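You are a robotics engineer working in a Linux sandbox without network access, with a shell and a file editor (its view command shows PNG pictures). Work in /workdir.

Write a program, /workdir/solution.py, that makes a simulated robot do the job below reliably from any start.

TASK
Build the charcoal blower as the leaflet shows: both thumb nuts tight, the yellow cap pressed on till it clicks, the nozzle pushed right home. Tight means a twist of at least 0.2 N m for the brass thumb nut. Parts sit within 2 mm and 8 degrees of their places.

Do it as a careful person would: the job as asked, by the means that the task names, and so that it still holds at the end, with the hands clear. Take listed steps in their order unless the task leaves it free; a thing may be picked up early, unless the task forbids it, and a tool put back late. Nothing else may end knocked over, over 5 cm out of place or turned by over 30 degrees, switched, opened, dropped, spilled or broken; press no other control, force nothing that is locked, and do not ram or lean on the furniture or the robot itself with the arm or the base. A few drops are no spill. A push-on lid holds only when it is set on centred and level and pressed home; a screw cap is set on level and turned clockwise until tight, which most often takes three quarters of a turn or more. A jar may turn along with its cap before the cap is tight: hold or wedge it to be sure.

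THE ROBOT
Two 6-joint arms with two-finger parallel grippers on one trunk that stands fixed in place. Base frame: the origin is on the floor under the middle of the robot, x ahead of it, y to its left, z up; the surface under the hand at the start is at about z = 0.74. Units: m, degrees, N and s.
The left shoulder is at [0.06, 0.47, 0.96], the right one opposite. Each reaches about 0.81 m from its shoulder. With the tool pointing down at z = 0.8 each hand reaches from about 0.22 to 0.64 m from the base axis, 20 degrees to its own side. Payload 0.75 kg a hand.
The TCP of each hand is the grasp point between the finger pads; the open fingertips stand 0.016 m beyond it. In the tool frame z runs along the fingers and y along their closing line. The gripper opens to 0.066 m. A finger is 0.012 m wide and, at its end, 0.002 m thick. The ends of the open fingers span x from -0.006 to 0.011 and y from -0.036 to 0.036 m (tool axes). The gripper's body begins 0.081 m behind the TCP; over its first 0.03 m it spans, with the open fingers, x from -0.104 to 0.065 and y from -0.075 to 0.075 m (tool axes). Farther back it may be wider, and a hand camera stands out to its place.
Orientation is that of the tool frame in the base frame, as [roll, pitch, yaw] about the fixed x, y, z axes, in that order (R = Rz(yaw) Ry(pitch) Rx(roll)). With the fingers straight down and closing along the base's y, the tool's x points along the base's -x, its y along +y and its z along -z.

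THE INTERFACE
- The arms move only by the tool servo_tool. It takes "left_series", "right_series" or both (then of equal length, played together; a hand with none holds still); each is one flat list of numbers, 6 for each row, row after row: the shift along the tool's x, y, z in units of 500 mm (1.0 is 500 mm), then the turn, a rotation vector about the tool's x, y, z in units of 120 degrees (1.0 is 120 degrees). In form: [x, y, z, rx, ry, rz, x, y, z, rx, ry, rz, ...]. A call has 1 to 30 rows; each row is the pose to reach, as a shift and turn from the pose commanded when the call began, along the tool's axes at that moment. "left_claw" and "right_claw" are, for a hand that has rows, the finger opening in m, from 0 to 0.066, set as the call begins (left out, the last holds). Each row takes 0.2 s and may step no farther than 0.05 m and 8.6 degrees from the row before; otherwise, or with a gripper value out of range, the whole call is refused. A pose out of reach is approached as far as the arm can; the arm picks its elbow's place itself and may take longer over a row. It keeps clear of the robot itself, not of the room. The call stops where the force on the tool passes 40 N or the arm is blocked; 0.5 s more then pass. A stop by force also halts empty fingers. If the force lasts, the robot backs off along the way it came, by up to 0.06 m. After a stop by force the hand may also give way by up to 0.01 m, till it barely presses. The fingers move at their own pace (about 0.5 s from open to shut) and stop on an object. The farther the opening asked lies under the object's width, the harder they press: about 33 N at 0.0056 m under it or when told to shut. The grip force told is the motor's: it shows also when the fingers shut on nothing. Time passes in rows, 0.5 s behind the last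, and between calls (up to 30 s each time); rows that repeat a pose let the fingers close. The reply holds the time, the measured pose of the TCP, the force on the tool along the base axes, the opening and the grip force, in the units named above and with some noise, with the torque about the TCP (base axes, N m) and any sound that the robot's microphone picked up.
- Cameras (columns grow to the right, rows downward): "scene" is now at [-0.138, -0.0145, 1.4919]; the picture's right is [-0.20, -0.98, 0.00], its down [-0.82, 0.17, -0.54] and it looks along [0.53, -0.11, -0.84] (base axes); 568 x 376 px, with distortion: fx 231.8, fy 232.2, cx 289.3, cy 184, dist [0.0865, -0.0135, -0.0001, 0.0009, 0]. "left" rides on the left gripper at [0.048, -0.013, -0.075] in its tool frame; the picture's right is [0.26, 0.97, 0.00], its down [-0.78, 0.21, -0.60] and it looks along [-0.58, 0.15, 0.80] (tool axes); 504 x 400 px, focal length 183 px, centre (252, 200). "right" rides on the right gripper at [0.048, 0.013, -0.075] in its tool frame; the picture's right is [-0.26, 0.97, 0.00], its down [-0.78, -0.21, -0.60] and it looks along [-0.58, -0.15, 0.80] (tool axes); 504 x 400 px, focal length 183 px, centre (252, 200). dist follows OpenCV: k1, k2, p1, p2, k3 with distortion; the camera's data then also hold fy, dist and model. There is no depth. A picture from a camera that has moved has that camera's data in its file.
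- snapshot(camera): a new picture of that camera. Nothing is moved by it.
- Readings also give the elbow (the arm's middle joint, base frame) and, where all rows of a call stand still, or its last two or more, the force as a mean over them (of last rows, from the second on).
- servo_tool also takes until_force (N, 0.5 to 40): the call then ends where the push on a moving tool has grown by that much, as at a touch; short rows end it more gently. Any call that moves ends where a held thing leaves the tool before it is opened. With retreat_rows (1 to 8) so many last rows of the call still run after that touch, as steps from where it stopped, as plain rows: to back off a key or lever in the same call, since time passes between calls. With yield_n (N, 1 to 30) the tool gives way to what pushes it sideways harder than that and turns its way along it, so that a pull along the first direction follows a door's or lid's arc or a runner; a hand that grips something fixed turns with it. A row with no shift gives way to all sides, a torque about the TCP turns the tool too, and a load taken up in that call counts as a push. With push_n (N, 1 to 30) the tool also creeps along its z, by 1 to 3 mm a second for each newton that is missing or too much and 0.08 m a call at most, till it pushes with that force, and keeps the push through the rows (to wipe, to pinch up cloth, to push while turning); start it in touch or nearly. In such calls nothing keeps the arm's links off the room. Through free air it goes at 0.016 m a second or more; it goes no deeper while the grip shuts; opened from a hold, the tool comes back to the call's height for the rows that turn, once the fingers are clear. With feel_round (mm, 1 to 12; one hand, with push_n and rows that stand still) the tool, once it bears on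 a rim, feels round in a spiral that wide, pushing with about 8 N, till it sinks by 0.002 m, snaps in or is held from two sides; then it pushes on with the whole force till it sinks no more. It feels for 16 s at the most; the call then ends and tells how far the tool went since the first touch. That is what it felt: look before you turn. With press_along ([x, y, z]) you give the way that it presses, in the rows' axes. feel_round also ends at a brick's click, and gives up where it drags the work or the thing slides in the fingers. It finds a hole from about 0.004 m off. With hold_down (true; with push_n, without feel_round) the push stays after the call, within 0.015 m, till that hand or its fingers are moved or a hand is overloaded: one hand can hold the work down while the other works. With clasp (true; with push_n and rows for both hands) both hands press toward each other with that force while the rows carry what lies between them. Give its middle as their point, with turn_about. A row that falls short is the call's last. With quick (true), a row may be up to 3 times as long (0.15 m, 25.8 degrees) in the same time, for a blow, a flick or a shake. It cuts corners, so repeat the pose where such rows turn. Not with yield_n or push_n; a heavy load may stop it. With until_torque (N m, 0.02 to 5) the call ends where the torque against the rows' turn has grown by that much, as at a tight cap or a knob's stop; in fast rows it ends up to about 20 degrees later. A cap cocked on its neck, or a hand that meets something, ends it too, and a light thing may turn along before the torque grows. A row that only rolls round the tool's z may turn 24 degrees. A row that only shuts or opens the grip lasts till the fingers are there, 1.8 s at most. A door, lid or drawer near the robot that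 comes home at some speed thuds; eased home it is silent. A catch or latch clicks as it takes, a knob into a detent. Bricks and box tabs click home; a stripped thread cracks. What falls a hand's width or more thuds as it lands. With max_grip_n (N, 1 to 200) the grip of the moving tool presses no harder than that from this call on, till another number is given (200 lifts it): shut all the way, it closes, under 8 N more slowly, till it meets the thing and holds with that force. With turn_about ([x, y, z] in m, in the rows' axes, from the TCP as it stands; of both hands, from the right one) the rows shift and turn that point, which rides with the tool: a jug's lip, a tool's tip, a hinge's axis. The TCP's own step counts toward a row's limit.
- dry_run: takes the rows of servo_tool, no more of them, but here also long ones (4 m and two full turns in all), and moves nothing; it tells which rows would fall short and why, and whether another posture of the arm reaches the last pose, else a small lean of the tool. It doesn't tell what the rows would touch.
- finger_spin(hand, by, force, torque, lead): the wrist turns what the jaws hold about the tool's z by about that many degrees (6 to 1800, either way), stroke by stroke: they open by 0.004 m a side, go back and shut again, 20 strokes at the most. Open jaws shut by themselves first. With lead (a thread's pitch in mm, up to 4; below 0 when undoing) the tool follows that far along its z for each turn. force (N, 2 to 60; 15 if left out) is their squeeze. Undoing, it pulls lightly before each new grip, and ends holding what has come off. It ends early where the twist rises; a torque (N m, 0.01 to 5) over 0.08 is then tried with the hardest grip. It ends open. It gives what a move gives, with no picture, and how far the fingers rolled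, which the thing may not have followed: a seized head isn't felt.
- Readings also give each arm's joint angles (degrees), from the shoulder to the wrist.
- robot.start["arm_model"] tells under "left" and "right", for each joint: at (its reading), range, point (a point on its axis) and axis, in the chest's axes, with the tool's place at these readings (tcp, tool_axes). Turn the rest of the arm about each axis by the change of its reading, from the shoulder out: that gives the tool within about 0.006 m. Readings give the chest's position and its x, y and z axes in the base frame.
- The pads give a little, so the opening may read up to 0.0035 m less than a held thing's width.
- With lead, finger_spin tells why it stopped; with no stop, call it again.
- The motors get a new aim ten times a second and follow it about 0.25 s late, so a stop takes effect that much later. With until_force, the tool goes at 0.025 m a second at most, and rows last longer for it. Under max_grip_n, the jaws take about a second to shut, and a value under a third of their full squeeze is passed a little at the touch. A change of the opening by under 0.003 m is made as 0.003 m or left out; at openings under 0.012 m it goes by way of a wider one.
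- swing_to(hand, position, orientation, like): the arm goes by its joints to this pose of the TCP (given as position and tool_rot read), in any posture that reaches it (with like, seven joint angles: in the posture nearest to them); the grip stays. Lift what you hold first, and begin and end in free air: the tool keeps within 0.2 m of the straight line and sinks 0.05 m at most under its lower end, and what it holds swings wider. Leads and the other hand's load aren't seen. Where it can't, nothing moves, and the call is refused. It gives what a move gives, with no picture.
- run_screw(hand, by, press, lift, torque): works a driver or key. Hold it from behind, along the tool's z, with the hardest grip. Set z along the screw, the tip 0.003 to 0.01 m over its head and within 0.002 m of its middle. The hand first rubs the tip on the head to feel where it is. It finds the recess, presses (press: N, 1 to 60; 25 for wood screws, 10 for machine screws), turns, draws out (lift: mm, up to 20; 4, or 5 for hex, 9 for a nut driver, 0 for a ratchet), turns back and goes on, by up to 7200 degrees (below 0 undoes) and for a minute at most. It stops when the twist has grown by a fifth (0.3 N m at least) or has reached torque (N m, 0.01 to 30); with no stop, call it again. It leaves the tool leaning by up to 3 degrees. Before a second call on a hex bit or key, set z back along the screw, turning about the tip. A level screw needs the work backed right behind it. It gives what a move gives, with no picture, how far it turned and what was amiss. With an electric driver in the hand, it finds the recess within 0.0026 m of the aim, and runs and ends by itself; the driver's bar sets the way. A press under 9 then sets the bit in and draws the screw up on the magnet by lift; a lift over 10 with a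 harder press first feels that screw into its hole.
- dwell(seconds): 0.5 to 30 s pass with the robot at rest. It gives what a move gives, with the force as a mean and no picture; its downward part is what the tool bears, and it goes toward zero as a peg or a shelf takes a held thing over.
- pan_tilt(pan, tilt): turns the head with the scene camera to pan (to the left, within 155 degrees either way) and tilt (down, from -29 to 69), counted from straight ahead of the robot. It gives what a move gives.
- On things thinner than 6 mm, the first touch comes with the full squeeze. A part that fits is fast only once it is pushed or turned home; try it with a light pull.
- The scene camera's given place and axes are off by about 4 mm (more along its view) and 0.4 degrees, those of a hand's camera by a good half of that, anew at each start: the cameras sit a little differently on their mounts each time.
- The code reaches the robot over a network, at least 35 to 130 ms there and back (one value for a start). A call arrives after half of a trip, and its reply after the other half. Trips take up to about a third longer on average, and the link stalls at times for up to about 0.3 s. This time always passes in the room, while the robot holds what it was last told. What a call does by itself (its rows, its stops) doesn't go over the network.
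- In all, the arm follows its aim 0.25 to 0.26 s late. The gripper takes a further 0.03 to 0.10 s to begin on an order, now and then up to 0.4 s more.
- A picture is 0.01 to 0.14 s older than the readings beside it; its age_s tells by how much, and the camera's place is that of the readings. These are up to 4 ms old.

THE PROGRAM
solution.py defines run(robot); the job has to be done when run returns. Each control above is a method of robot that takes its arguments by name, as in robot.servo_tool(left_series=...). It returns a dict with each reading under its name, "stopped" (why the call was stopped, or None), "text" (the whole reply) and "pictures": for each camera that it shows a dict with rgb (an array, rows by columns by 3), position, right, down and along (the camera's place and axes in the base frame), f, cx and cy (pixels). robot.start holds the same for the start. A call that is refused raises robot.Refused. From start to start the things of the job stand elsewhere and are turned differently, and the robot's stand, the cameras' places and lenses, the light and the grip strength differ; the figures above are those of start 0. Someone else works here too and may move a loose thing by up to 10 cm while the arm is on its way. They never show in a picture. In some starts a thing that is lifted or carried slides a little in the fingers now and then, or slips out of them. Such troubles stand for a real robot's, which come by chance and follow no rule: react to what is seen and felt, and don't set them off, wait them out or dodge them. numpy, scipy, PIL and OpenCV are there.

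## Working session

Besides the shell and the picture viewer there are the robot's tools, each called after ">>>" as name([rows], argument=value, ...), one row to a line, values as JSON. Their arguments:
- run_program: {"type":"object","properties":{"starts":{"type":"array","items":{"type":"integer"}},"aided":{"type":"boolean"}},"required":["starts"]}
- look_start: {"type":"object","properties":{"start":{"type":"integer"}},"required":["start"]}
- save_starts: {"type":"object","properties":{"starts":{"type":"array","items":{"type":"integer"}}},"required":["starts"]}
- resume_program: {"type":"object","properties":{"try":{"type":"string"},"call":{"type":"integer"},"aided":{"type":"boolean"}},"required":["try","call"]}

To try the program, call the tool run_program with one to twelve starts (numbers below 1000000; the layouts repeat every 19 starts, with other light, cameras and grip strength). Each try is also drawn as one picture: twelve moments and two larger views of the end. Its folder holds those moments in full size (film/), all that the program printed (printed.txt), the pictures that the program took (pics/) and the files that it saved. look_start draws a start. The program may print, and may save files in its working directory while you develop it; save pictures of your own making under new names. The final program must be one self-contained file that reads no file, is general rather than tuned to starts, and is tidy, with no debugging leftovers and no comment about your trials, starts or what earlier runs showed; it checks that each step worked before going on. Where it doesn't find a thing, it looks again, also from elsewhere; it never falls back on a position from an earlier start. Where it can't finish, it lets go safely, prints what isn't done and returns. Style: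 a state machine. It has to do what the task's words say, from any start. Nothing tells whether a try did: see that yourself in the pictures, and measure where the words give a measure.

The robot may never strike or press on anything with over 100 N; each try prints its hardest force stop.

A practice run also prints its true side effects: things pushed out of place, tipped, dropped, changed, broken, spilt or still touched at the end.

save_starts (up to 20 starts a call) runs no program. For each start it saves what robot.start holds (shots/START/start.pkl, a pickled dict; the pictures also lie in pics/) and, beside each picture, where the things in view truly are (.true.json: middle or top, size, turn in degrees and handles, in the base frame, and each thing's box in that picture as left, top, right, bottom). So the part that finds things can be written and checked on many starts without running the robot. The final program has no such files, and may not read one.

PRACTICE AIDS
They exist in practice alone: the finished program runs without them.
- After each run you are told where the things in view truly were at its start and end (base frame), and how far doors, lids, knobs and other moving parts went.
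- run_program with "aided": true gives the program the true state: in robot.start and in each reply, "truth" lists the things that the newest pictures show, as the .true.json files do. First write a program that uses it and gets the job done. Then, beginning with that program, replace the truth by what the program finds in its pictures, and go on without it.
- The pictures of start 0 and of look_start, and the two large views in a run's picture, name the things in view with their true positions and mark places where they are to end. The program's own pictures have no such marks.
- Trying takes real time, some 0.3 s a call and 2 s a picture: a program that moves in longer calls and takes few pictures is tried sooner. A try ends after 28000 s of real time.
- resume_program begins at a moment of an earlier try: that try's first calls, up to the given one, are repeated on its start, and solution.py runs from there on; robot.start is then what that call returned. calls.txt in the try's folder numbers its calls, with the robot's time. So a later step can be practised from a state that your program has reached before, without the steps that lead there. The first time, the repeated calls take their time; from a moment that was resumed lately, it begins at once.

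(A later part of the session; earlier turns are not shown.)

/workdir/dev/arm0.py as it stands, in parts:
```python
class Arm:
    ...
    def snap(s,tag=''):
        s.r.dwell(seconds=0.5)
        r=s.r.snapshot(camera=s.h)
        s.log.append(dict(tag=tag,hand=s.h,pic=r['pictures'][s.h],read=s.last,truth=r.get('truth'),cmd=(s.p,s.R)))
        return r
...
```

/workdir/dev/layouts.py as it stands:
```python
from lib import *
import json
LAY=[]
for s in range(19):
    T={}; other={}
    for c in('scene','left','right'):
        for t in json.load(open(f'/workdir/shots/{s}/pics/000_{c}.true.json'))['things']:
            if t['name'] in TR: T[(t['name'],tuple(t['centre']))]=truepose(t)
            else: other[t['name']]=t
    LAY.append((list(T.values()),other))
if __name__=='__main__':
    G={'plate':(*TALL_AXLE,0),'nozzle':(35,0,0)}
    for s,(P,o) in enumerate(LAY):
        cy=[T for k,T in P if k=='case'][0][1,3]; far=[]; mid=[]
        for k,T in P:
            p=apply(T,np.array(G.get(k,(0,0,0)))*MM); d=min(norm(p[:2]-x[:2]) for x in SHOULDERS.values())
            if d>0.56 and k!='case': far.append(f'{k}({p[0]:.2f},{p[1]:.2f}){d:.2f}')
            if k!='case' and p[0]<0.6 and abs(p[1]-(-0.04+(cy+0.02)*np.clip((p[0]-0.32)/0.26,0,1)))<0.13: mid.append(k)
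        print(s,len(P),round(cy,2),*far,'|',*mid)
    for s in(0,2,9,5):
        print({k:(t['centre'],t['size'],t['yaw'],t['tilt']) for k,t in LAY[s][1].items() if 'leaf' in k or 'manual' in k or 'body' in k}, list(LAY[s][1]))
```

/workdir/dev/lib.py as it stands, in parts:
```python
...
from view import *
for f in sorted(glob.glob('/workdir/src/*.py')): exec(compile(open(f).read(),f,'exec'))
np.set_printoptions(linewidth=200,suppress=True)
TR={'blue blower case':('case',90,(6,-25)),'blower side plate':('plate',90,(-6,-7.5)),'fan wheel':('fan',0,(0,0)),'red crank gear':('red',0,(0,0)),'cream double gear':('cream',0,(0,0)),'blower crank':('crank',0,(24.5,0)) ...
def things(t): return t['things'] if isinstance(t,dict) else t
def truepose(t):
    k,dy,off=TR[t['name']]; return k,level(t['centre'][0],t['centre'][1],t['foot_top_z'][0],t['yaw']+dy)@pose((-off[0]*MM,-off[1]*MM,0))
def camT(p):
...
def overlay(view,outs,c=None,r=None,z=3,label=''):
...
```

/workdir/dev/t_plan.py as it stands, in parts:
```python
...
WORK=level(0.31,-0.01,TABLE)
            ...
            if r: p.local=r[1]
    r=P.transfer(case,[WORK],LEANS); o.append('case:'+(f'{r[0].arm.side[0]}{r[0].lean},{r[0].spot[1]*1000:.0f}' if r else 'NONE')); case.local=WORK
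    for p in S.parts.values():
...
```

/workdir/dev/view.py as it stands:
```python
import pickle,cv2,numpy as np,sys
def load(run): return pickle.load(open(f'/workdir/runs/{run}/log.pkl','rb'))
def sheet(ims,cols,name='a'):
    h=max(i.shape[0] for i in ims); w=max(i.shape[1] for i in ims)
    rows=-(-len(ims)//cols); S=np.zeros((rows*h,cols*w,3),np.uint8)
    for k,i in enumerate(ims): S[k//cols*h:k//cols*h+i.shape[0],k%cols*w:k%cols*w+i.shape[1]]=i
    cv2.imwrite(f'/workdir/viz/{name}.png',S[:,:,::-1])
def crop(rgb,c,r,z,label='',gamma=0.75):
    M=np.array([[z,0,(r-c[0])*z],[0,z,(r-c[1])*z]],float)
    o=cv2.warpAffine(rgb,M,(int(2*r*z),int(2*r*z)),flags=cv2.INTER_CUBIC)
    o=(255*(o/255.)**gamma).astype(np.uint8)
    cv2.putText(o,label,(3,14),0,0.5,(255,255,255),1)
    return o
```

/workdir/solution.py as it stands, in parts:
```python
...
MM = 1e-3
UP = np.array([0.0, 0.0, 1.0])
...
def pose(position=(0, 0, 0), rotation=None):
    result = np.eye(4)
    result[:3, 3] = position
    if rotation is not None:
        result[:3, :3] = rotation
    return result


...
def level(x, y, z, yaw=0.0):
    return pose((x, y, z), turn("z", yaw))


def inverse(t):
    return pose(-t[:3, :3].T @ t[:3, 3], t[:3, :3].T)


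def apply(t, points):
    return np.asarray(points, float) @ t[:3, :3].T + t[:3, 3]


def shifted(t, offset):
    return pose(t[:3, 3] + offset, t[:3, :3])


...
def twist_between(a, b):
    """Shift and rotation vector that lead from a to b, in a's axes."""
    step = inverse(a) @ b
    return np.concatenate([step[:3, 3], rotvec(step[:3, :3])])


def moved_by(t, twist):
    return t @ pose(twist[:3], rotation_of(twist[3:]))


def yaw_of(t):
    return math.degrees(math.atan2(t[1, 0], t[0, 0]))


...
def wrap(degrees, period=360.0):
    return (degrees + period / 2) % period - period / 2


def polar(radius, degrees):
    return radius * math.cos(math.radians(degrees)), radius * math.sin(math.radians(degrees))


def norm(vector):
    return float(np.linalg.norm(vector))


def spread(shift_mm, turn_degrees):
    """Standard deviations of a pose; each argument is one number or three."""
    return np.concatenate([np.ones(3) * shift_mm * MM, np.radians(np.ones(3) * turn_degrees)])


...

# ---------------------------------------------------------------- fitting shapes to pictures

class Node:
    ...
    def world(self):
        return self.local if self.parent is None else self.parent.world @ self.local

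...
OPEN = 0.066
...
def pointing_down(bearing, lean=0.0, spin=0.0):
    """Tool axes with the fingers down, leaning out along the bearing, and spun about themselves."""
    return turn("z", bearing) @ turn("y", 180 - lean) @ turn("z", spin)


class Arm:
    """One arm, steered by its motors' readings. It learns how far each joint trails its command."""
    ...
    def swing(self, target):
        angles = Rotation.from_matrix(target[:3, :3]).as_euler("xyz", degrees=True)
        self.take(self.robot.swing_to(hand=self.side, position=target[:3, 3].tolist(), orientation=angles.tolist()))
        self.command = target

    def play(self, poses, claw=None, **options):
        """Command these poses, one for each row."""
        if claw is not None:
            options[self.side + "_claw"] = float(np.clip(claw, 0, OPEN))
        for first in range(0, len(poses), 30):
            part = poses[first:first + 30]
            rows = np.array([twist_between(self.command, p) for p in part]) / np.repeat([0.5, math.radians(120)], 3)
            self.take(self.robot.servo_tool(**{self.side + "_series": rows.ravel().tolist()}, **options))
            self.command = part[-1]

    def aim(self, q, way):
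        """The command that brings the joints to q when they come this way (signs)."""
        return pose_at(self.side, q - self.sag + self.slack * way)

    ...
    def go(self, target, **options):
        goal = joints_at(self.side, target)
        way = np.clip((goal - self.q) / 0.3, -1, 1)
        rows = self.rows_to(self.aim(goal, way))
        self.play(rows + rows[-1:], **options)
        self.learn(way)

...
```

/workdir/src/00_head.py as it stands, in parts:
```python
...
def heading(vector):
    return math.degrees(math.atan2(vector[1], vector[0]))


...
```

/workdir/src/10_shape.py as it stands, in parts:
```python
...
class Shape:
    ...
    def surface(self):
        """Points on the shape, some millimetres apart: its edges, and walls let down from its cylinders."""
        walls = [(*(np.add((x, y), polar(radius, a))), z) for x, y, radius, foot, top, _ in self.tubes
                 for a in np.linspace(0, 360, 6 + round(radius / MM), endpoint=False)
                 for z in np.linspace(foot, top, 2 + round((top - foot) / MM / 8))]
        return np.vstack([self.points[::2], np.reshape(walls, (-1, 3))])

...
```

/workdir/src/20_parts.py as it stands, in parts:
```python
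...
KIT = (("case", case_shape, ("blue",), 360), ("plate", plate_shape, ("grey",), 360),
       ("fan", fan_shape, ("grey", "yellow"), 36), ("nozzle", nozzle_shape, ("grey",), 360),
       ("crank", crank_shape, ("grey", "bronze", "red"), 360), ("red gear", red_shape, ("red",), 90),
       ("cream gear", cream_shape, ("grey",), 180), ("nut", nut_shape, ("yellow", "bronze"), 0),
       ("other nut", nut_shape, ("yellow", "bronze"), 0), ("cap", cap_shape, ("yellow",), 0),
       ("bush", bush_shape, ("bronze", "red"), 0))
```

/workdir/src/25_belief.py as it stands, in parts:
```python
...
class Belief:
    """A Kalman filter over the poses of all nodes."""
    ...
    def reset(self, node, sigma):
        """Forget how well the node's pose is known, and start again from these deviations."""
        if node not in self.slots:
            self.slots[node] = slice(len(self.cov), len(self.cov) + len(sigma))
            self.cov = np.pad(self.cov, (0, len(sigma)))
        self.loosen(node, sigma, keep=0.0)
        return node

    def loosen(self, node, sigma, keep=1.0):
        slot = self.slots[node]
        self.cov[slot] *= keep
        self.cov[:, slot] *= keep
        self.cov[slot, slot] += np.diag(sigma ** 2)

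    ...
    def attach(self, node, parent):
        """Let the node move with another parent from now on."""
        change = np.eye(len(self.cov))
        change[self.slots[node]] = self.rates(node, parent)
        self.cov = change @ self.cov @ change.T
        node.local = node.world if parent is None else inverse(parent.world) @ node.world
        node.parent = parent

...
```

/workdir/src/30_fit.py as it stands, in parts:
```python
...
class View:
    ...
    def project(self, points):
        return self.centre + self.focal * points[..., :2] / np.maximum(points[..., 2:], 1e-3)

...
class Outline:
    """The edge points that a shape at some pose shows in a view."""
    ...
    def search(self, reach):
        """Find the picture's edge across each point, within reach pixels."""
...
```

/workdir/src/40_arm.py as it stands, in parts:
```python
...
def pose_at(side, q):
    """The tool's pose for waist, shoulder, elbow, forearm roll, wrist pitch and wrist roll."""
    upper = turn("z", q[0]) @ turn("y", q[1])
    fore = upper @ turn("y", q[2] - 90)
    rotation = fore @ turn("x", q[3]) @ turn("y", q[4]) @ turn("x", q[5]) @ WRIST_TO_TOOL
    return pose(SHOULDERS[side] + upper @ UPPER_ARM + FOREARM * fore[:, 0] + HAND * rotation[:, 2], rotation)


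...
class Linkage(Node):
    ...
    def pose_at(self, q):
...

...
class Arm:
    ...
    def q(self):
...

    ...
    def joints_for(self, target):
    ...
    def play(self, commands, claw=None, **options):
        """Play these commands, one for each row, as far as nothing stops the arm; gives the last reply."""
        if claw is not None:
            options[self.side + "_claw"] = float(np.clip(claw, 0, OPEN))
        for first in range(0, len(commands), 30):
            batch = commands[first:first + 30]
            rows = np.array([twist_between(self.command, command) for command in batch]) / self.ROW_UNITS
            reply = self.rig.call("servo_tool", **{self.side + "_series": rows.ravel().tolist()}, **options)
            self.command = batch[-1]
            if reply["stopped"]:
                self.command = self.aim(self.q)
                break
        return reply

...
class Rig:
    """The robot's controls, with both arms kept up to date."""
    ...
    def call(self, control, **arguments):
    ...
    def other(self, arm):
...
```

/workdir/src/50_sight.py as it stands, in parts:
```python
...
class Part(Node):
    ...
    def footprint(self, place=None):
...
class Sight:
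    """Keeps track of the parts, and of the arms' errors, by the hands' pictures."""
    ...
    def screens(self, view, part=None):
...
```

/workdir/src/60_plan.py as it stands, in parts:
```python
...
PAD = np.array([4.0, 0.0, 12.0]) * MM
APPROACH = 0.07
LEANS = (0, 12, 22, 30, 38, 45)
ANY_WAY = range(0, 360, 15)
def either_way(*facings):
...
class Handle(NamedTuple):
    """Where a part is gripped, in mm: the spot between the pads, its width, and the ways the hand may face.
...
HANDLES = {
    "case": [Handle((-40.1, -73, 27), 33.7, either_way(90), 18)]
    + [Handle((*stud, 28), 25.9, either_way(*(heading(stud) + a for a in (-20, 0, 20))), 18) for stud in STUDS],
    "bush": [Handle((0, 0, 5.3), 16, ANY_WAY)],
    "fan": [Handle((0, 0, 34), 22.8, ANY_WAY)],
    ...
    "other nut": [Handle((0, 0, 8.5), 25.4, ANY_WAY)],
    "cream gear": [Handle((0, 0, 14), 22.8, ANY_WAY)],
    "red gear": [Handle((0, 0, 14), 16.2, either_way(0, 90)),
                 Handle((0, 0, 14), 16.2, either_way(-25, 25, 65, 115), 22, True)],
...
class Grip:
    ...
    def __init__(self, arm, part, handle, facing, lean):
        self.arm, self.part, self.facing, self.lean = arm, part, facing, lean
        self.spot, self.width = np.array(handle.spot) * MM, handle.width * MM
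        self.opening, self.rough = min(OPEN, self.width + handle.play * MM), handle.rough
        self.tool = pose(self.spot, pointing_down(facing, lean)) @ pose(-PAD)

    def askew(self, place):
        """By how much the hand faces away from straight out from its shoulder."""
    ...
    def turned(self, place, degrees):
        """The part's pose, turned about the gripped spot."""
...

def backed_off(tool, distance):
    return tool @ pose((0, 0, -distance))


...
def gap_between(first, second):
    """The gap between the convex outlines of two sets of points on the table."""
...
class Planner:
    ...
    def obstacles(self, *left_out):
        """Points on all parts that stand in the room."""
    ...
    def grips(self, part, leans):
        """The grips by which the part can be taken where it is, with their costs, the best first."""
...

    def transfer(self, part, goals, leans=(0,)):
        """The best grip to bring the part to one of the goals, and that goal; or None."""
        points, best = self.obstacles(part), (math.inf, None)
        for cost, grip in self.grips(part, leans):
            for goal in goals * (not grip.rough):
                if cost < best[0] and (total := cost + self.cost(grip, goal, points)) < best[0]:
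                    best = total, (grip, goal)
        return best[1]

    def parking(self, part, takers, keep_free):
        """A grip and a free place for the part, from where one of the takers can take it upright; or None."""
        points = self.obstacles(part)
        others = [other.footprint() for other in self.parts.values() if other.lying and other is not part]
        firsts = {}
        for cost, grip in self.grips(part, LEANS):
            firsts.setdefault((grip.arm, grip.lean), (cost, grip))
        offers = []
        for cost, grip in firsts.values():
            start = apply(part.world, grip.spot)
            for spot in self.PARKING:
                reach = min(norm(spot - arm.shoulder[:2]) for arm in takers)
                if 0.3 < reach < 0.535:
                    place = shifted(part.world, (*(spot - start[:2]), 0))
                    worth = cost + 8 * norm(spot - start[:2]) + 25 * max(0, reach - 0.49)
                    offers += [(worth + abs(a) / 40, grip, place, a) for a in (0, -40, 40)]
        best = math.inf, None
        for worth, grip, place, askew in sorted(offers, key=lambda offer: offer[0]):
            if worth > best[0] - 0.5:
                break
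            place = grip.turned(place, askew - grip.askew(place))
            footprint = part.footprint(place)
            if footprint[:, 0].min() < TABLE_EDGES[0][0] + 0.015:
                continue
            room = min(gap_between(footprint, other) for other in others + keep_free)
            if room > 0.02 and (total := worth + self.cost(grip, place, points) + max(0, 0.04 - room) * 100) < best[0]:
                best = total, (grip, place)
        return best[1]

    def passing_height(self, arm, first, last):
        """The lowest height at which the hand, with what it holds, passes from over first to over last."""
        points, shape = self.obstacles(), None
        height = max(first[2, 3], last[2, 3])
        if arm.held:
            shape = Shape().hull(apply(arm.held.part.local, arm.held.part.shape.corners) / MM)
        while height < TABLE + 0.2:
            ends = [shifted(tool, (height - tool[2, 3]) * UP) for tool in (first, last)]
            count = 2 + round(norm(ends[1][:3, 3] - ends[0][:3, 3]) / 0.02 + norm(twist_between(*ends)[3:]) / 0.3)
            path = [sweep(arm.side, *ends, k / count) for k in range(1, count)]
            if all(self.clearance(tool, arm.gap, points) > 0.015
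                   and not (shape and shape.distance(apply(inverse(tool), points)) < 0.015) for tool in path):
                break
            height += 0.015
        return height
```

```bash
cd /workdir && cat > src/70_hands.py <<'E'

# ---------------------------------------------------------------- handling the parts

class Setback(Exception):
    """A step didn't work as meant; the job takes stock and tries again."""


def at_height(tool, height):
    return shifted(tool, (height - tool[2, 3]) * UP)


class Hands:
    """Looking, taking, carrying and putting down."""

    def __init__(self, robot):
        self.belief = Belief()
        self.rig = Rig(robot, self.belief)
        self.sight = Sight(self.belief, self.rig.arms)
        self.parts = self.sight.parts
        self.planner = Planner(self.rig.arms, self.parts)

    def look(self, arm):
        self.sight.look(arm, self.rig.call("snapshot", camera=arm.side)["pictures"][arm.side])

    @staticmethod
    def over_table(arm, inward, reach, height, lean=0.0):
        bearing = -math.copysign(inward, arm.shoulder[1])
        return pose((*(arm.shoulder[:2] + polar(reach, bearing)), TABLE + height), pointing_down(bearing, lean))

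    def rest(self, arm):
        home = self.over_table(arm, 0, 0.28, 0.22)
        if norm(arm.pose[:3, 3] - home[:3, 3]) > 0.05:
            self.travel(arm, home, alone=False)
            arm.swing(arm.aim(arm.q))

    def travel(self, arm, target, claw=None, alone=True):
        """Rise, pass over the parts, and come down to the target."""
        if alone:
            self.rest(self.rig.other(arm))
        here = arm.pose
        height = self.planner.passing_height(arm, here, target)
        reply = arm.go(at_height(here, height), at_height(target, height), target,
                       pace=0.025 if arm.held else 0.045, claw=claw)
        if reply["stopped"]:
            raise Setback(f"the {arm.side} arm was stopped: {reply['stopped']}")

    def take(self, grip):
        arm, part = grip.arm, grip.part
        planned = part.world

        def target():
            yaw = yaw_of(part.world) - yaw_of(planned)
            return grip.turned(part.world, (0 if grip.round else wrap(yaw, part.period)) - yaw) @ grip.tool

        self.travel(arm, backed_off(target(), APPROACH), claw=OPEN)
        self.belief.loosen(part, spread(np.array([2, 2, 0]), np.array([0, 0, 3])))
        for distance, claw in ((0.03, grip.opening), (0.0, None)):
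            self.look(arm)
            if not part.match or norm(part.world[:3, 3] - planned[:3, 3]) > 0.02:
                raise Setback(f"the {part.name} isn't where it was")
            arm.go(backed_off(target(), distance + 3 * MM), pace=0.012, claw=claw)
            arm.settle(backed_off(target(), distance), PAD, within=1.0 * MM)
        arm.grip(0.0)
        if not grip.width - 5 * MM < arm.gap < max(grip.width + 3 * MM, grip.rough * grip.opening):
            self.let_go(arm, grip.opening)
            raise Setback(f"the fingers missed the {part.name}")
        arm.held = grip
        self.belief.attach(part, arm.tool)
        part.local = shifted(part.local, (0, -apply(part.local, grip.spot)[1], 0))
        self.belief.loosen(part, spread(np.array([1.0, 1.0, 0.4]), np.array([1.0, 1.0, 12 if grip.rough else 3])))

    def tool_for(self, arm, place):
        """The tool's pose that brings the held part to this place."""
        return place @ inverse(arm.held.part.local)

    def let_go(self, arm, opening):
        arm.grip(opening)
        arm.held = None
        arm.go(backed_off(arm.pose, 0.05), pace=0.015)

    def put_down(self, arm, place):
        grip, part = arm.held, arm.held.part
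        arm.go(self.tool_for(arm, shifted(place, 4 * MM * UP)), pace=0.012)
        arm.go(self.tool_for(arm, shifted(place, -1.5 * MM * UP)), pace=0.003)
        self.belief.attach(part, None)
        part.local = level(*part.world[:2, 3], TABLE, yaw_of(part.world))
        self.belief.reset(part, spread(np.array([4, 4, 0.2]), np.array([0.2, 0.2, 5])))
        self.let_go(arm, grip.opening)
        self.look(arm)

    def move(self, grip, place):
        """Put a part elsewhere on the table."""
        arm = grip.arm
        self.take(grip)
        arm.go(shifted(arm.pose, 0.015 * UP), pace=0.008)
        self.travel(arm, shifted(place @ grip.tool, 0.02 * UP))
        self.look(arm)
        self.put_down(arm, grip.turned(place, yaw_of(grip.part.world) - yaw_of(place)))

    def draw(self, grip, place):
        """Slide a part over the table."""
        arm, part = grip.arm, grip.part
        self.take(grip)
        first, last = arm.pose, place @ grip.tool
        last = at_height(last, first[2, 3])
        arm.go(*(moved_by(first, twist_between(first, last) * k / 8) for k in range(1, 9)), pace=0.015)
        arm.settle(last, PAD, within=3 * MM, tries=3)
        self.belief.attach(part, None)
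        part.local = level(*part.world[:2, 3], TABLE, yaw_of(part.world))
        self.belief.reset(part, spread(np.array([6, 6, 0.2]), np.array([0.2, 0.2, 5])))
        self.let_go(arm, grip.opening)
        self.look(arm)
E
python3 - <<'E'
s=open('/workdir/src/60_plan.py').read()
s=s.replace("        self.tool = pose(self.spot, pointing","        self.round = handle.facings is ANY_WAY\n        self.tool = pose(self.spot, pointing")
s=s.replace("shifted(tool, (height - tool[2, 3]) * UP) for tool","at_height(tool, height) for tool")
s=s.replace("def backed_off(","def at_height(tool, height):\n    return shifted(tool, (height - tool[2, 3]) * UP)\n\n\ndef backed_off(")
open('/workdir/src/60_plan.py','w').write(s)
s=open('/workdir/src/70_hands.py').read()
s=s.replace("def at_height(tool, height):\n    return shifted(tool, (height - tool[2, 3]) * UP)\n\n\n","")
open('/workdir/src/70_hands.py','w').write(s)
E
cat > src/80_job.py <<'E'

# ---------------------------------------------------------------- the job

WORK_PLACE = level(0.31, -0.01, TABLE)
NOZZLE_START = level(-0.04, -0.125, 0.002, -90)


class Job(Hands):
    """The state machine: each state is a method that gives the next state's name."""

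    def __init__(self, robot):
        super().__init__(robot)
        self.case, self.state, self.setbacks = self.parts["case"], "begin", 0

    def run(self):
        while self.state:
            self.advance()

    def advance(self):
        try:
            self.state = getattr(self, self.state)()
        except Setback as setback:
            print(setback)
            self.setbacks += 1
            self.state = "survey" if self.setbacks < 3 else None

    def begin(self):
        for arm in self.rig.arms:
            self.sight.look(arm, self.rig.robot.start["pictures"][arm.side])
        for arm in self.rig.arms:
            arm.swing(arm.aim(arm.joints_for(self.over_table(arm, 0, 0.28, 0.22))))
        return "survey"

    def survey(self):
        for arm in self.rig.arms:
            for inward, reach, lean in ((10, 0.24, 10), (55, 0.28, 10), (55, 0.42, 15), (30, 0.42, 15), (5, 0.40, 15),
                                        (10, 0.52, 25), (35, 0.53, 25)):
                self.travel(arm, self.over_table(arm, inward, reach, 0.16, lean))
                self.look(arm)
        return "clear_way"

    def work_zone(self):
        return [np.vstack([self.case.footprint(), self.case.footprint(WORK_PLACE)]),
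                self.parts["nozzle"].footprint(WORK_PLACE @ NOZZLE_START)]

    def clear_way(self):
        zone = self.work_zone()
        for part in self.parts.values():
            if part.lying and part is not self.case and min(gap_between(z, part.footprint()) for z in zone) < 0.015:
                self.move(*self.planner.parking(part, self.rig.arms, zone))
                return "clear_way"
        return "draw_case"

    def draw_case(self):
        self.draw(*self.planner.transfer(self.case, [WORK_PLACE], LEANS))
        return None


def run(robot):
    Job(robot).run()
E
cat > dev/tail.py <<'E'

# ======== DEV TAIL
import pickle,io,base64,zlib,time,traceback,json
np.set_printoptions(linewidth=200,suppress=True,precision=2)
TR={'blue blower case':('case',90,(6,-25)),'blower side plate':('plate',90,(-6,-7.5)),'fan wheel':('fan',0,(0,0)),'red crank gear':('red gear',0,(0,0)),'cream double gear':('cream gear',0,(0,0)),'blower crank':('crank',0,(24.5,0)),'blower nozzle':('nozzle',0,(44,0)),'brass thumb nut':('nut',0,(0,0)),'yellow crank cap':('cap',0,(0,0)),'bronze bush':('bush',0,(0,0))}
class Dev: n=0; truth=None; out=None; looks=[]; job=None; checks=[]; clock=0; calls=[]
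def say(*a):
    print(f'[{Dev.n}]',*a,file=Dev.out); Dev.out.flush()
class Spy:
    def __init__(s,r): s.r=r; s.start=r.start; s.Refused=r.Refused
    def __getattr__(s,k):
        def f(**kw):
            rep=getattr(s.r,k)(**kw); Dev.n+=1
            if 'clock' in rep: Dev.clock=rep['clock']
            if k=='snapshot': Dev.truth=rep.get('truth')
            else: Dev.calls.append((Dev.n,k,{a:b for a,b in kw.items() if 'series' not in a},{a:b for a,b in rep.items() if a not in('pictures','truth')}))
            extra=[l for l in rep['text'].split('\n') if not l.startswith(('left_','right_','clock','chest','head','truth'))] if k!='snapshot' else []
            if rep.get('stopped') or k not in('servo_tool','snapshot','swing_to') or 'feel_round' in kw or any(w in rep['text'] for w in('sound','heard','click','thud')): say(k,rep.get('stopped'),' '.join(extra)[:400])
            return rep
        return f
def dumps(job):
    b=io.BytesIO(); P=pickle.Pickler(b); shapes={id(p.shape):p.name for p in job.parts.values()}; surf={id(p.surface):p.name for p in job.parts.values()}
    def pid(o):
        if isinstance(o,type) and globals().get(o.__name__) is o and o.__module__==Job.__module__: return ('c',o.__name__)
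        if o is job.rig.robot: return ('r',)
        if id(o) in shapes: return ('s',shapes[id(o)])
        if id(o) in surf: return ('u',surf[id(o)])
        if isinstance(o,Match): return ('m',)
        if o is ANY_WAY: return ('a',)
    P.persistent_id=pid; P.dump(job); return b.getvalue()
def loads(data,robot):
    U=pickle.Unpickler(io.BytesIO(data)); K={e[0]:e[1] for e in KIT}
    U.persistent_load=lambda p: globals()[p[1]] if p[0]=='c' else robot if p[0]=='r' else K[p[1]]() if p[0]=='s' else K[p[1]]().surface() if p[0]=='u' else ANY_WAY if p[0]=='a' else None
    return U.load()
def true_poses(truth):
    res=[]
    for t in ((truth['things'] if isinstance(truth,dict) else truth) or []):
        if t['name'] in TR:
            k,dy,off=TR[t['name']]; res.append((k,level(t['centre'][0],t['centre'][1],t['foot_top_z'][0],t['yaw']+dy)@pose((-off[0]*MM,-off[1]*MM,0)),t['tilt']))
    return res
def errs(job,parts,truth):
    TP=true_poses(truth); o=[]
    for p in parts:
        c=[(T,tl) for k,T,tl in TP if k==p.name.replace('other ','')]
        if not c: o.append(p.name[:5]); continue
        T,tl=min(c,key=lambda e:norm(e[0][:3,3]-p.world[:3,3])); d=(p.world[:3,3]-T[:3,3])*1000
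        o.append(f"{p.name[:5]}:{d[0]:.0f},{d[1]:.0f},{d[2]:.0f}"+(f",{wrap(yaw_of(p.world)-yaw_of(T),p.period):.0f}d" if p.period else '')+(f",t{tl}" if tl else ''))
    return ' '.join(o)
def install():
    _look=Sight.look
    def look(self,arm,picture,*a,**k):
        job=Dev.job; was={p:p.known for p in self.parts.values()}; blob=dumps(job)
        v=_look(self,arm,picture,*a,**k)
        Dev.looks.append(dict(n=Dev.n,side=arm.side,state=job.state,job=blob,args=[x.name for x in a],truth=Dev.truth,pic={k:(cv2.imencode('.png',np.asarray(x))[1] if k=='rgb' else x) for k,x in picture.items()}))
        say(' look',len(Dev.looks)-1,arm.side[0],*[('+' if p.known else '-')+p.name for p in was if was[p]!=p.known],'|',errs(job,[p for p in was if p.match and (norm(p.centre-arm.pose[:3,3])<0.13 or not was[p])],Dev.truth))
        return v
    Sight.look=look
    _settle=Arm.settle
    def settle(self,target,point=np.zeros(3),*a,**k):
        n=Dev.n; r=_settle(self,target,point,*a,**k); d=(apply(self.pose,point)-apply(target,point))*1000
        if not r: say('  settle failed',Dev.n-n,d,np.degrees(twist_between(self.pose,target)[3:]),self.q.round())
        return r
    Arm.settle=settle
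    _take=Hands.take
    def take(self,g,*a,**k):
        say('take',g.part.name,g.arm.side,'lean',g.lean,'askew',round(g.askew(g.part.world)),'rough'*g.rough,g.part.world[:2,3]); r=_take(self,g,*a,**k); say('  gap',round(g.arm.gap*1000,1),'of',round(g.width*1000,1)); return r
    Hands.take=take
def run(robot):
    Dev.out=open('out.txt','w'); Dev.looks=[]; Dev.checks=[]; Dev.calls=[]; Dev.n=0; spy=Spy(robot); Dev.truth=robot.start.get('truth'); t0=time.time(); install()
    globals()['print']=lambda *a,**k: __import__('builtins').print(*a,**k) if 'file' in k else say('>>',*a)
    if RESUME: Dev.n,data=pickle.loads(zlib.decompress(base64.b64decode(RESUME))); job=loads(data,spy)
    else: job=Job(spy)
    Dev.job=job
    try:
        if 'experiment' in globals(): experiment(job)
        while job.state:
            Dev.checks.append((Dev.n,job.state,dumps(job))); say('==',job.state,f't={Dev.clock:.0f}')
            job.advance()
    except Exception: say(traceback.format_exc()[-1200:])
    Dev.checks.append((Dev.n,'end',dumps(job)))
    say('done real',round(time.time()-t0),'sim',round(Dev.clock),'looks',len(Dev.looks))
    pickle.dump(dict(looks=Dev.looks,checks=Dev.checks,calls=Dev.calls),open('log.pkl','wb'))
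E
cat > dev/mk.py <<'E'
"""mk.py [final] | [RUN CALL] [-x experiment.py]"""
import sys,glob,pickle,zlib,base64
a=sys.argv[1:]; src=''.join(open(f).read()+('\n' if i else '\n') for i,f in enumerate(sorted(glob.glob('/workdir/src/*.py')))).rstrip()+'\n'
if a!=['final']:
    x=''
    if '-x' in a: i=a.index('-x'); x=open(a[i+1]).read(); a=a[:i]
    r=None
    if a:
        C=pickle.load(open(f'/workdir/runs/{a[0]}/log.pkl','rb'))['checks']; n,st,d=[c for c in C if c[0]==int(a[1])][-1]; print(n,st); r=base64.b64encode(zlib.compress(pickle.dumps((n,d))))
    src+=open('/workdir/dev/tail.py').read()+f'\nRESUME={r!r}\n'+x
compile(src,'s','exec'); open('/workdir/solution.py','w').write(src)
E
python3 dev/mk.py
```

```text
(no output)
```

>>> run_program(starts=[13], aided=true)

```text
start 13: the program ran to its end; ended at 136 s after 92 calls; force stops 0; side effects: none; picture: runs/013_start13/film.png
truly, at the start (base frame, m): bronze bush middle [0.461, -0.238, 0.745], turned -63.0 degrees; fan wheel middle [0.39, 0.351, 0.761], turned -63.0 degrees; blower side plate middle [0.58, 0.332, 0.765], turned 83.0 degrees; cream double gear middle [0.463, 0.098, 0.75], turned 178.0 degrees; red crank gear middle [0.466, -0.165, 0.75], turned 110.0 degrees; blower crank middle [0.586, -0.276, 0.761], turned 98.0 degrees; blower nozzle middle [0.594, -0.125, 0.757], turned -141.0 degrees; brass thumb nut middle [0.434, 0.182, 0.747], turned -58.0 degrees; brass thumb nut middle [0.492, 0.223, 0.747], turned -24.0 degrees; yellow crank cap middle [0.377, -0.045, 0.747], turned 175.0 degrees; blue blower case middle [0.587, 0.055, 0.77], turned -90.0 degrees
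truly, at the end (base frame, m): bronze bush middle [0.461, -0.238, 0.745], turned -63.0 degrees; fan wheel middle [0.39, 0.351, 0.761], turned -63.0 degrees; blower side plate middle [0.58, 0.332, 0.765], turned 83.0 degrees; cream double gear middle [0.357, 0.159, 0.75], turned -178.0 degrees; red crank gear middle [0.466, -0.165, 0.75], turned 110.0 degrees; blower crank middle [0.586, -0.276, 0.761], turned 98.0 degrees; blower nozzle middle [0.594, -0.125, 0.757], turned -141.0 degrees; brass thumb nut middle [0.434, 0.182, 0.747], turned -58.0 degrees; brass thumb nut middle [0.492, 0.223, 0.747], turned -24.0 degrees; yellow crank cap middle [0.394, -0.137, 0.747], turned 175.0 degrees; blue blower case middle [0.492, 0.078, 0.77], turned -43.0 degrees
```

```bash
cd /workdir && cut -c1-220 runs/013_start13/out.txt; tail -3 runs/013_start13/calls.txt
```

```text
[0] == begin t=0
[0]  look 0 l +case +plate +fan +red gear +nut +other nut +cap +bush | case:-5,-2,0,0d plate:-6,0,-0,1d fan:-8,-3,-0,1d red g:-3,-6,0,-0d nut:-6,-2,0 other:-6,-1,-0 cap:-5,-4,-0 bush:-2,-8,-0
[0]  look 1 r +crank +cream gear | crank:-1,-3,-0,1d cream:-5,-2,0,-0d
[2] == survey t=8
[4]  look 2 l | 
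[6]  look 3 l | 
[8]  look 4 l | 
[10]  look 5 l | 
[12]  look 6 l | 
[14]  look 7 l | 
[16]  look 8 l | 
[20]  look 9 r | 
[22]  look 10 r | 
[24]  look 11 r | 
[26]  look 12 r +nozzle | nozzl:-2,-1,0,1d
[28]  look 13 r | 
[30]  look 14 r | 
[32]  look 15 r | 
[32] == clear_way t=48
[32] take cream gear left lean 0 askew -4  [0.46 0.1 ]
[36]  look 16 l -nozzle | cream:-3,-0,0,-0d nut:-4,-0,-0
[41]  look 17 l | cream:-3,-0,0,-0d nut:-3,-0,-0
[47]   gap 21.8 of 22.8
[50]  look 18 l | cream:-5,-0,4,1d,t1
[55]  look 19 l | cream:-4,-0,0,1d
[55] == clear_way t=79
[55] take cap right lean 0 askew -8  [ 0.37 -0.05]
[59]  look 20 r | cap:-4,-2,0
[64]  look 21 r | cap:-4,-2,0
[67]   gap 21.0 of 22.2
[70]  look 22 r | red g:-2,-2,-0,0d cap:-2,-3,0 bush:-1,-3,0
[75]  look 23 r | red g:-2,-2,-0,0d cap:-3,-2,-0
[75] == clear_way t=109
[75] == draw_case t=109
[75] take case left lean 0 askew 3  [0.58 0.08]
[79]  look 24 l | case:-4,1,-0,0d
[82]  look 25 l | case:-4,1,-0,0d other:-4,0,-0
[85]   gap 25.4 of 25.9
[86] servo_tool stopped in row 18 (left hand): the held thing left the tool; the commanded pose is now the measured one left joints allow a turn about the tool's z of: [190.0, -150.0] stopped in row 18 (left hand): the h
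[89]   settle failed 3 [32.87 10.91 -5.63] [ 0.29 -0.42 -0.43] [-62.  40.  85.  -2.  53. -27.]
[92]  look 26 l -other nut | 
[92] done real 56 sim 136 looks 27
90 134.3 s servo_tool
91 135.9 s servo_tool
92 136.0 s snapshot
```

View /workdir/runs/013_start13/film.png

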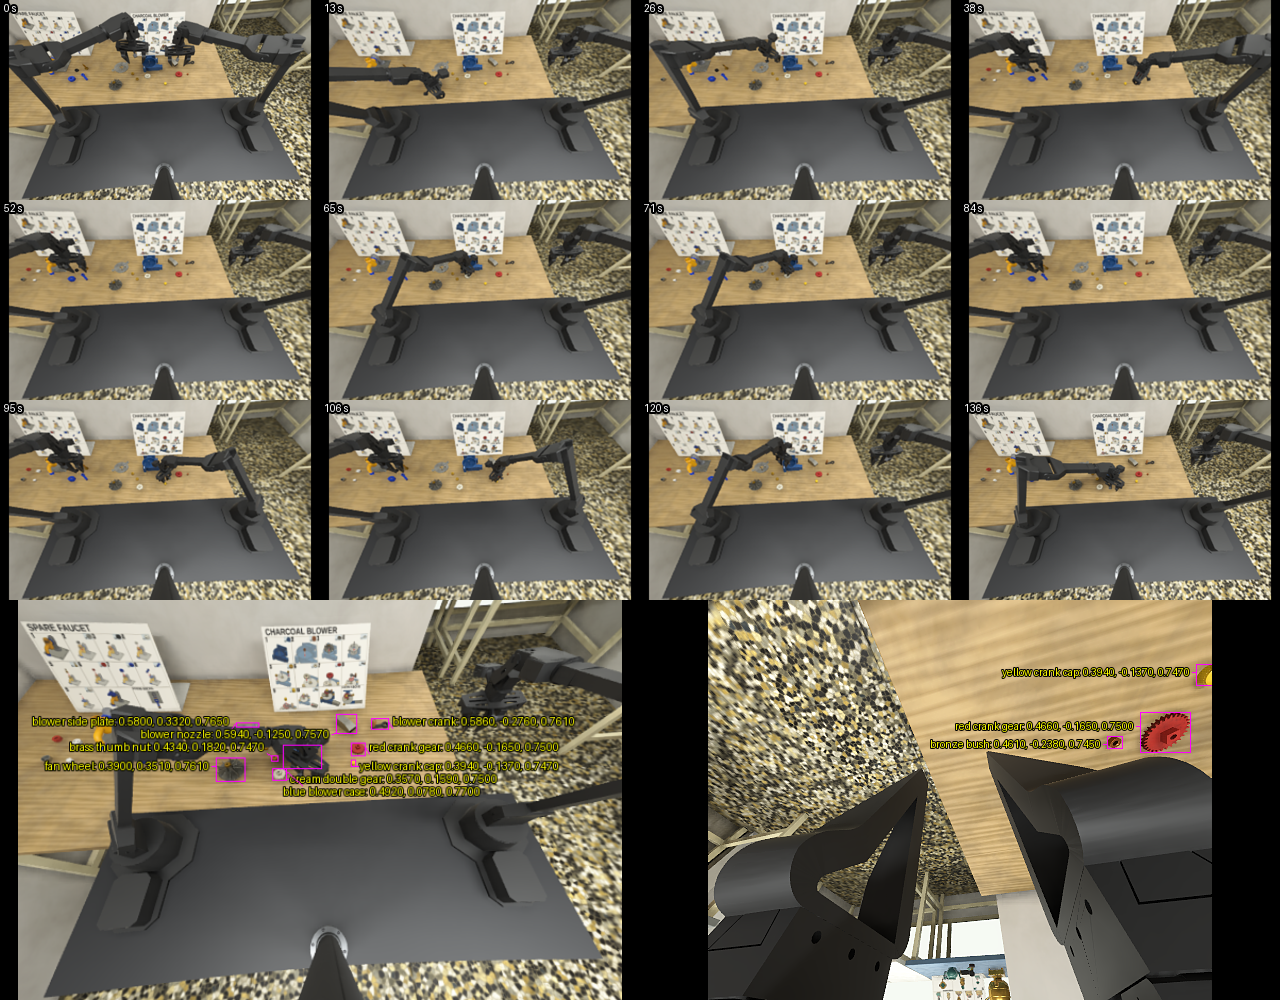

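```bash
cd /workdir && cat > dev/calls.py <<'E'
import pickle,sys,numpy as np
np.set_printoptions(linewidth=200,suppress=True,precision=2)
L=pickle.load(open(f'/workdir/runs/{sys.argv[1]}/log.pkl','rb'))['calls']; h=sys.argv[2]
for n,k,kw,r in L:
    if int(sys.argv[3])<=n<=int(sys.argv[4]):
        print(n,k[:5],{a:(round(b,4) if isinstance(b,float) else b) for a,b in kw.items() if b is not None and a not in('position','orientation')},(np.array(r[h+'_position'])*1000).round(1),'F',np.round(r.get(h+'_mean force',r[h+'_ft_force']),1),'M',np.round(r[h+'_moment'],2),'gap',round(r[h+'_finger_gap']*1000,1),round(r[h+'_gripper_force']),(r['stopped'] or '')[:60])
        if len(sys.argv)>5: print(r['text'])
E
python3 dev/calls.py 013_start13 left 82 90; python3 dev/calls.py 013_start13 left 86 86 t | cut -c1-300 | grep -v "^right\|^left_"
```

```text
83 servo {} [522.7 114.8 786. ] F [ 1.3 -1.7  1.8] M [-0.01  0.07  0.06] gap 43.7 0 
84 servo {} [522.7 114.7 782.6] F [ 0.3 -1.2  1.2] M [0.02 0.04 0.06] gap 43.7 0 
85 servo {'left_claw': 0.0} [522.7 115.  782.1] F [-1.2 -0.1  3. ] M [ 0.17 -0.16  0.08] gap 25.4 23 
86 servo {} [329.3  51.8 776.5] F [-0.6  1.5  0.3] M [-0.04  0.    0.  ] gap 0.0 17 stopped in row 18 (left hand): the held thing left the tool;
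87 servo {} [315.   47.1 773.2] F [ 3.5 -6.2 -3. ] M [ 0.04  0.06 -0.08] gap 0.0 17 
88 servo {} [300.5  40.9 774.2] F [ 3.5 -6.2 -2.8] M [ 0.05  0.01 -0.06] gap 0.0 17 
89 servo {} [286.   35.4 775.6] F [ 3.3 -5.8 -1.9] M [ 0.08  0.01 -0.05] gap 0.0 18 
90 servo {'left_claw': 0.0439} [285.2  35.8 775.7] F [ 3.3 -5.6 -2.5] M [ 0.02 -0.04 -0.07] gap 43.7 0 
86 servo {} [329.3  51.8 776.5] F [-0.6  1.5  0.3] M [-0.04  0.    0.  ] gap 0.0 17 stopped in row 18 (left hand): the held thing left the tool;
clock: 129.9
left joints allow a turn about the tool's z of: [190.0, -150.0]
chest position: [0.0001, -0.0, 0.96]
chest axes: [[1.0, 0.0, 0.0], [0.0, 1.0, 0.0], [0.0, 0.0, 1.0]]
head pan, tilt: [-3.4, 61.7]
stopped in row 18 (left hand): the held thing left the tool; the commanded pose is now the measured one
```

```bash
cd /workdir && python3 - <<'E'
s=open('src/60_plan.py').read()
a=s.index('    "case": [Handle'); b=s.index('    "bush": [')
s=s[:a]+'''    "case": [Handle((*polar(57.5, a), 27), 5, either_way(a + 90), 16)
             for a in (35, 55, 75, 95, 115, 168, 178, 188, 262, 275)],
'''+s[b:]
s=s.replace('''    def parking(self''','''    def drawing(self, part, goal):
        """The best grip to slide the part to the goal: one on the side that leads; or None."""
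        points, way = self.obstacles(part), heading(goal[:3, 3] - part.world[:3, 3]) - yaw_of(part.world)
        rated = [(cost + self.cost(grip, goal, points) + abs(wrap(heading(grip.spot) - way)) / 10, grip)
                 for cost, grip in self.grips(part, LEANS)]
        cost, grip = min(rated, key=lambda entry: entry[0], default=(math.inf, None))
        return grip if cost < math.inf else None

    def parking(self''')
s=s.replace("def transfer(self, part, goals, leans=(0,)):","def transfer(self, part, goals):").replace("for cost, grip in self.grips(part, leans):\n            for goal","for cost, grip in self.grips(part, (0,)):\n            for goal")
open('src/60_plan.py','w').write(s)
s=open('dev/t_plan.py').read()
s=s.replace("r=P.transfer(case,[WORK],LEANS); o.append('case:'+(f'{r[0].arm.side[0]}{r[0].lean},{r[0].spot[1]*1000:.0f}' if r else 'NONE'))","r=P.drawing(case,WORK); o.append('case:'+(f'{r.arm.side[0]}{r.lean},{heading(r.spot):.0f}' if r else 'NONE'))")
open('dev/t_plan.py','w').write(s)
s=open('src/80_job.py').read()
s=s.replace("self.draw(*self.planner.transfer(self.case, [WORK_PLACE], LEANS))","self.draw(self.planner.drawing(self.case, WORK_PLACE), WORK_PLACE)")
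open('src/80_job.py','w').write(s)
s=open('src/40_arm.py').read()
s=s.replace("                self.command = self.aim(self.q)\n","                self.command = pose_at(self.side, self.q)\n")
open('src/40_arm.py','w').write(s)
s=open('dev/tail.py').read()
s=s.replace("('left_','right_','clock','chest','head','truth')","('left','right','clock','chest','head','truth')").replace("say(k,rep.get('stopped'),' '.join(extra)[:400])","say(k,' '.join(extra)[:400])")
open('dev/tail.py','w').write(s)
E
python3 dev/t_plan.py | grep -o "case:[^ ]*" | tr '\n' ' '; python3 dev/mk.py 013_start13 75
```

```text
case:r30,168 case:l12,-172 case:r30,168 case:r12,168 case:r30,168 case:l12,-172 case:r30,168 case:l30,-172 case:l0,-172 case:l0,-172 case:r30,168 case:l12,-172 case:l30,-172 case:l12,-172 case:r30,168 case:r30,168 case:l12,-172 case:r30,168 case:r30,168 75 draw_case
```

>>> resume_program(try="013_start13", call=75, aided=true)

```text
start 13: the program ran to its end; ended at 145 s after 24 calls; force stops 0; side effects: none; picture: runs/014_start13/film.png
truly, at the start (base frame, m): bronze bush middle [0.461, -0.238, 0.745], turned -63.0 degrees; fan wheel middle [0.39, 0.351, 0.761], turned -63.0 degrees; blower side plate middle [0.58, 0.332, 0.765], turned 83.0 degrees; cream double gear middle [0.463, 0.098, 0.75], turned 178.0 degrees; red crank gear middle [0.466, -0.165, 0.75], turned 110.0 degrees; blower crank middle [0.586, -0.276, 0.761], turned 98.0 degrees; blower nozzle middle [0.594, -0.125, 0.757], turned -141.0 degrees; brass thumb nut middle [0.434, 0.182, 0.747], turned -58.0 degrees; brass thumb nut middle [0.492, 0.223, 0.747], turned -24.0 degrees; yellow crank cap middle [0.377, -0.045, 0.747], turned 175.0 degrees; blue blower case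 middle [0.587, 0.055, 0.77], turned -90.0 degrees
truly, at the end (base frame, m): bronze bush middle [0.461, -0.238, 0.745], turned -63.0 degrees; fan wheel middle [0.39, 0.351, 0.761], turned -63.0 degrees; blower side plate middle [0.58, 0.332, 0.765], turned 83.0 degrees; cream double gear middle [0.357, 0.159, 0.75], turned -178.0 degrees; red crank gear middle [0.466, -0.165, 0.75], turned 110.0 degrees; blower crank middle [0.586, -0.276, 0.761], turned 98.0 degrees; blower nozzle middle [0.594, -0.125, 0.757], turned -141.0 degrees; yellow crank cap middle [0.394, -0.137, 0.747], turned 175.0 degrees; blue blower case middle [0.337, -0.015, 0.77], turned -79.0 degrees
```

```bash
cd /workdir && cut -c1-220 runs/014_start13/out.txt; python3 dev/calls.py 014_start13 left 88 97; cat > dev/show.py <<'E'
"""show.py RUN look... : re-run looks offline and draw the outlines"""
from lib import *
import builtins
_t=open('/workdir/dev/tail.py').read(); _run=run; exec(_t); 
def get(runname):
    return pickle.load(open(f'/workdir/runs/{runname}/log.pkl','rb'))
def redo(l,do=True):
    job=loads(l['job'],None); pic=dict(l['pic']); pic['rgb']=cv2.imdecode(pic['rgb'],1); arm=[a for a in job.rig.arms if a.side==l['side']][0]
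    v=job.sight.look(arm,pic,*[job.parts[n] for n in l['args']]) if do else None
    return job,arm,pic,v
def draw(job,arm,v,focus=None,r=70,z=3,label='',dots=True):
    outs=[]
    for p in job.parts.values():
        if p.known and dots:
            pl=inverse(arm.camera.world)@p.world
            if pl[2,3]>0.02: outs.append(Outline(v,p.shape,pl,job.sight.screens(v,p)).search(1.5))
    c=np.array([252,200.]) if focus is None else v.project(apply(inverse(arm.camera.world),focus))
    return overlay(v,outs,c,r,z,label)
if __name__=='__main__':
    a=sys.argv[1:]; opt=dict(x.split('=') for x in a if '=' in x); a=[x for x in a if '=' not in x]; L=get(a[0])['looks']; ims=[]
    for i in a[1:]:
        job,arm,pic,v=redo(L[int(i)]); f=opt.get('f'); r=float(opt.get('r',90))
        print(i,*[f'{p.name}:s{p.match.support:.2f},c{p.match.colour:.2f},h{p.match.share:.2f},u{p.match.surprise:.1f}' for p in job.parts.values() if p.match and norm(p.centre-arm.pose[:3,3])<0.13])
        if f=='all': ims.append(draw(job,arm,v,None,252,1,i,opt.get('d','1')=='1')[52:452]); continue
        focus=job.parts[f.replace('_',' ')].centre if f else apply(arm.pose,(0.004,0,0.02))
        ims.append(draw(job,arm,v,focus,r,float(opt.get('w',420))/2/r,i,opt.get('d','1')=='1'))
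    sheet(ims,min(len(ims),int(opt.get('c',3))))
E
python3 dev/show.py 014_start13 0 1 2 f=all
```

```text
[75] == draw_case t=0
[75] take case left lean 12 askew -41  [0.58 0.08]
[79]  look 0 l | case:-4,1,-0,0d
[82]  look 1 l | case:-4,1,-0,0d
[92]   gap 4.2 of 5.0
[96]   settle failed 3 [20.33  7.48  3.18] [0.82 0.34 2.33] [-65.  39.  86.  -7.  41.  18.]
[99]  look 2 l | case:3,-5,-0,-3d
[99] done real 13 sim 145 looks 3
88 servo {} [520.6  70.4 782.1] F [-2.7  2.4 -1.9] M [-0.04  0.    0.03] gap 21.0 0 
89 servo {} [523.7  67.2 783.6] F [ 8.9 -6.8 -1.3] M [0.07 0.08 0.05] gap 21.0 0 
90 servo {} [524.   69.2 784.9] F [ 2.1 -1.7 -2.1] M [-0.07  0.01  0.  ] gap 21.0 0 
91 servo {} [523.6  69.1 784.8] F [ 2.1 -1.2 -0.7] M [ 0.03  0.04 -0.05] gap 21.0 0 
92 servo {'left_claw': 0.0} [522.7  69.1 786. ] F [-3.4  3.2 -0.4] M [-0.16 -0.12  0.06] gap 4.2 23 
93 servo {} [292.7  -6.3 787.8] F [11.6  1.   1.3] M [ 0.24 -0.19  0.24] gap 6.1 23 
94 servo {} [286.3  -8.8 787.8] F [8.8 0.4 3.1] M [ 0.23 -0.08  0.31] gap 6.1 23 
95 servo {} [281.9 -11.  787.7] F [6.3 7.3 4.2] M [-0.01 -0.3   0.37] gap 6.1 23 
96 servo {} [273.9 -15.  788. ] F [8.  6.6 8.6] M [ 0.1  -0.4   0.34] gap 6.1 23 
97 servo {'left_claw': 0.021} [263.7 -19.4 788. ] F [6.6 5.8 2.6] M [ 0.04 -0.21  0.08] gap 22.7 4 
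0 case:s0.85,c0.90,h0.93,u1.0
1 case:s0.82,c0.85,h0.91,u1.0
2 case:s0.38,c0.93,h0.88,u2.5
```

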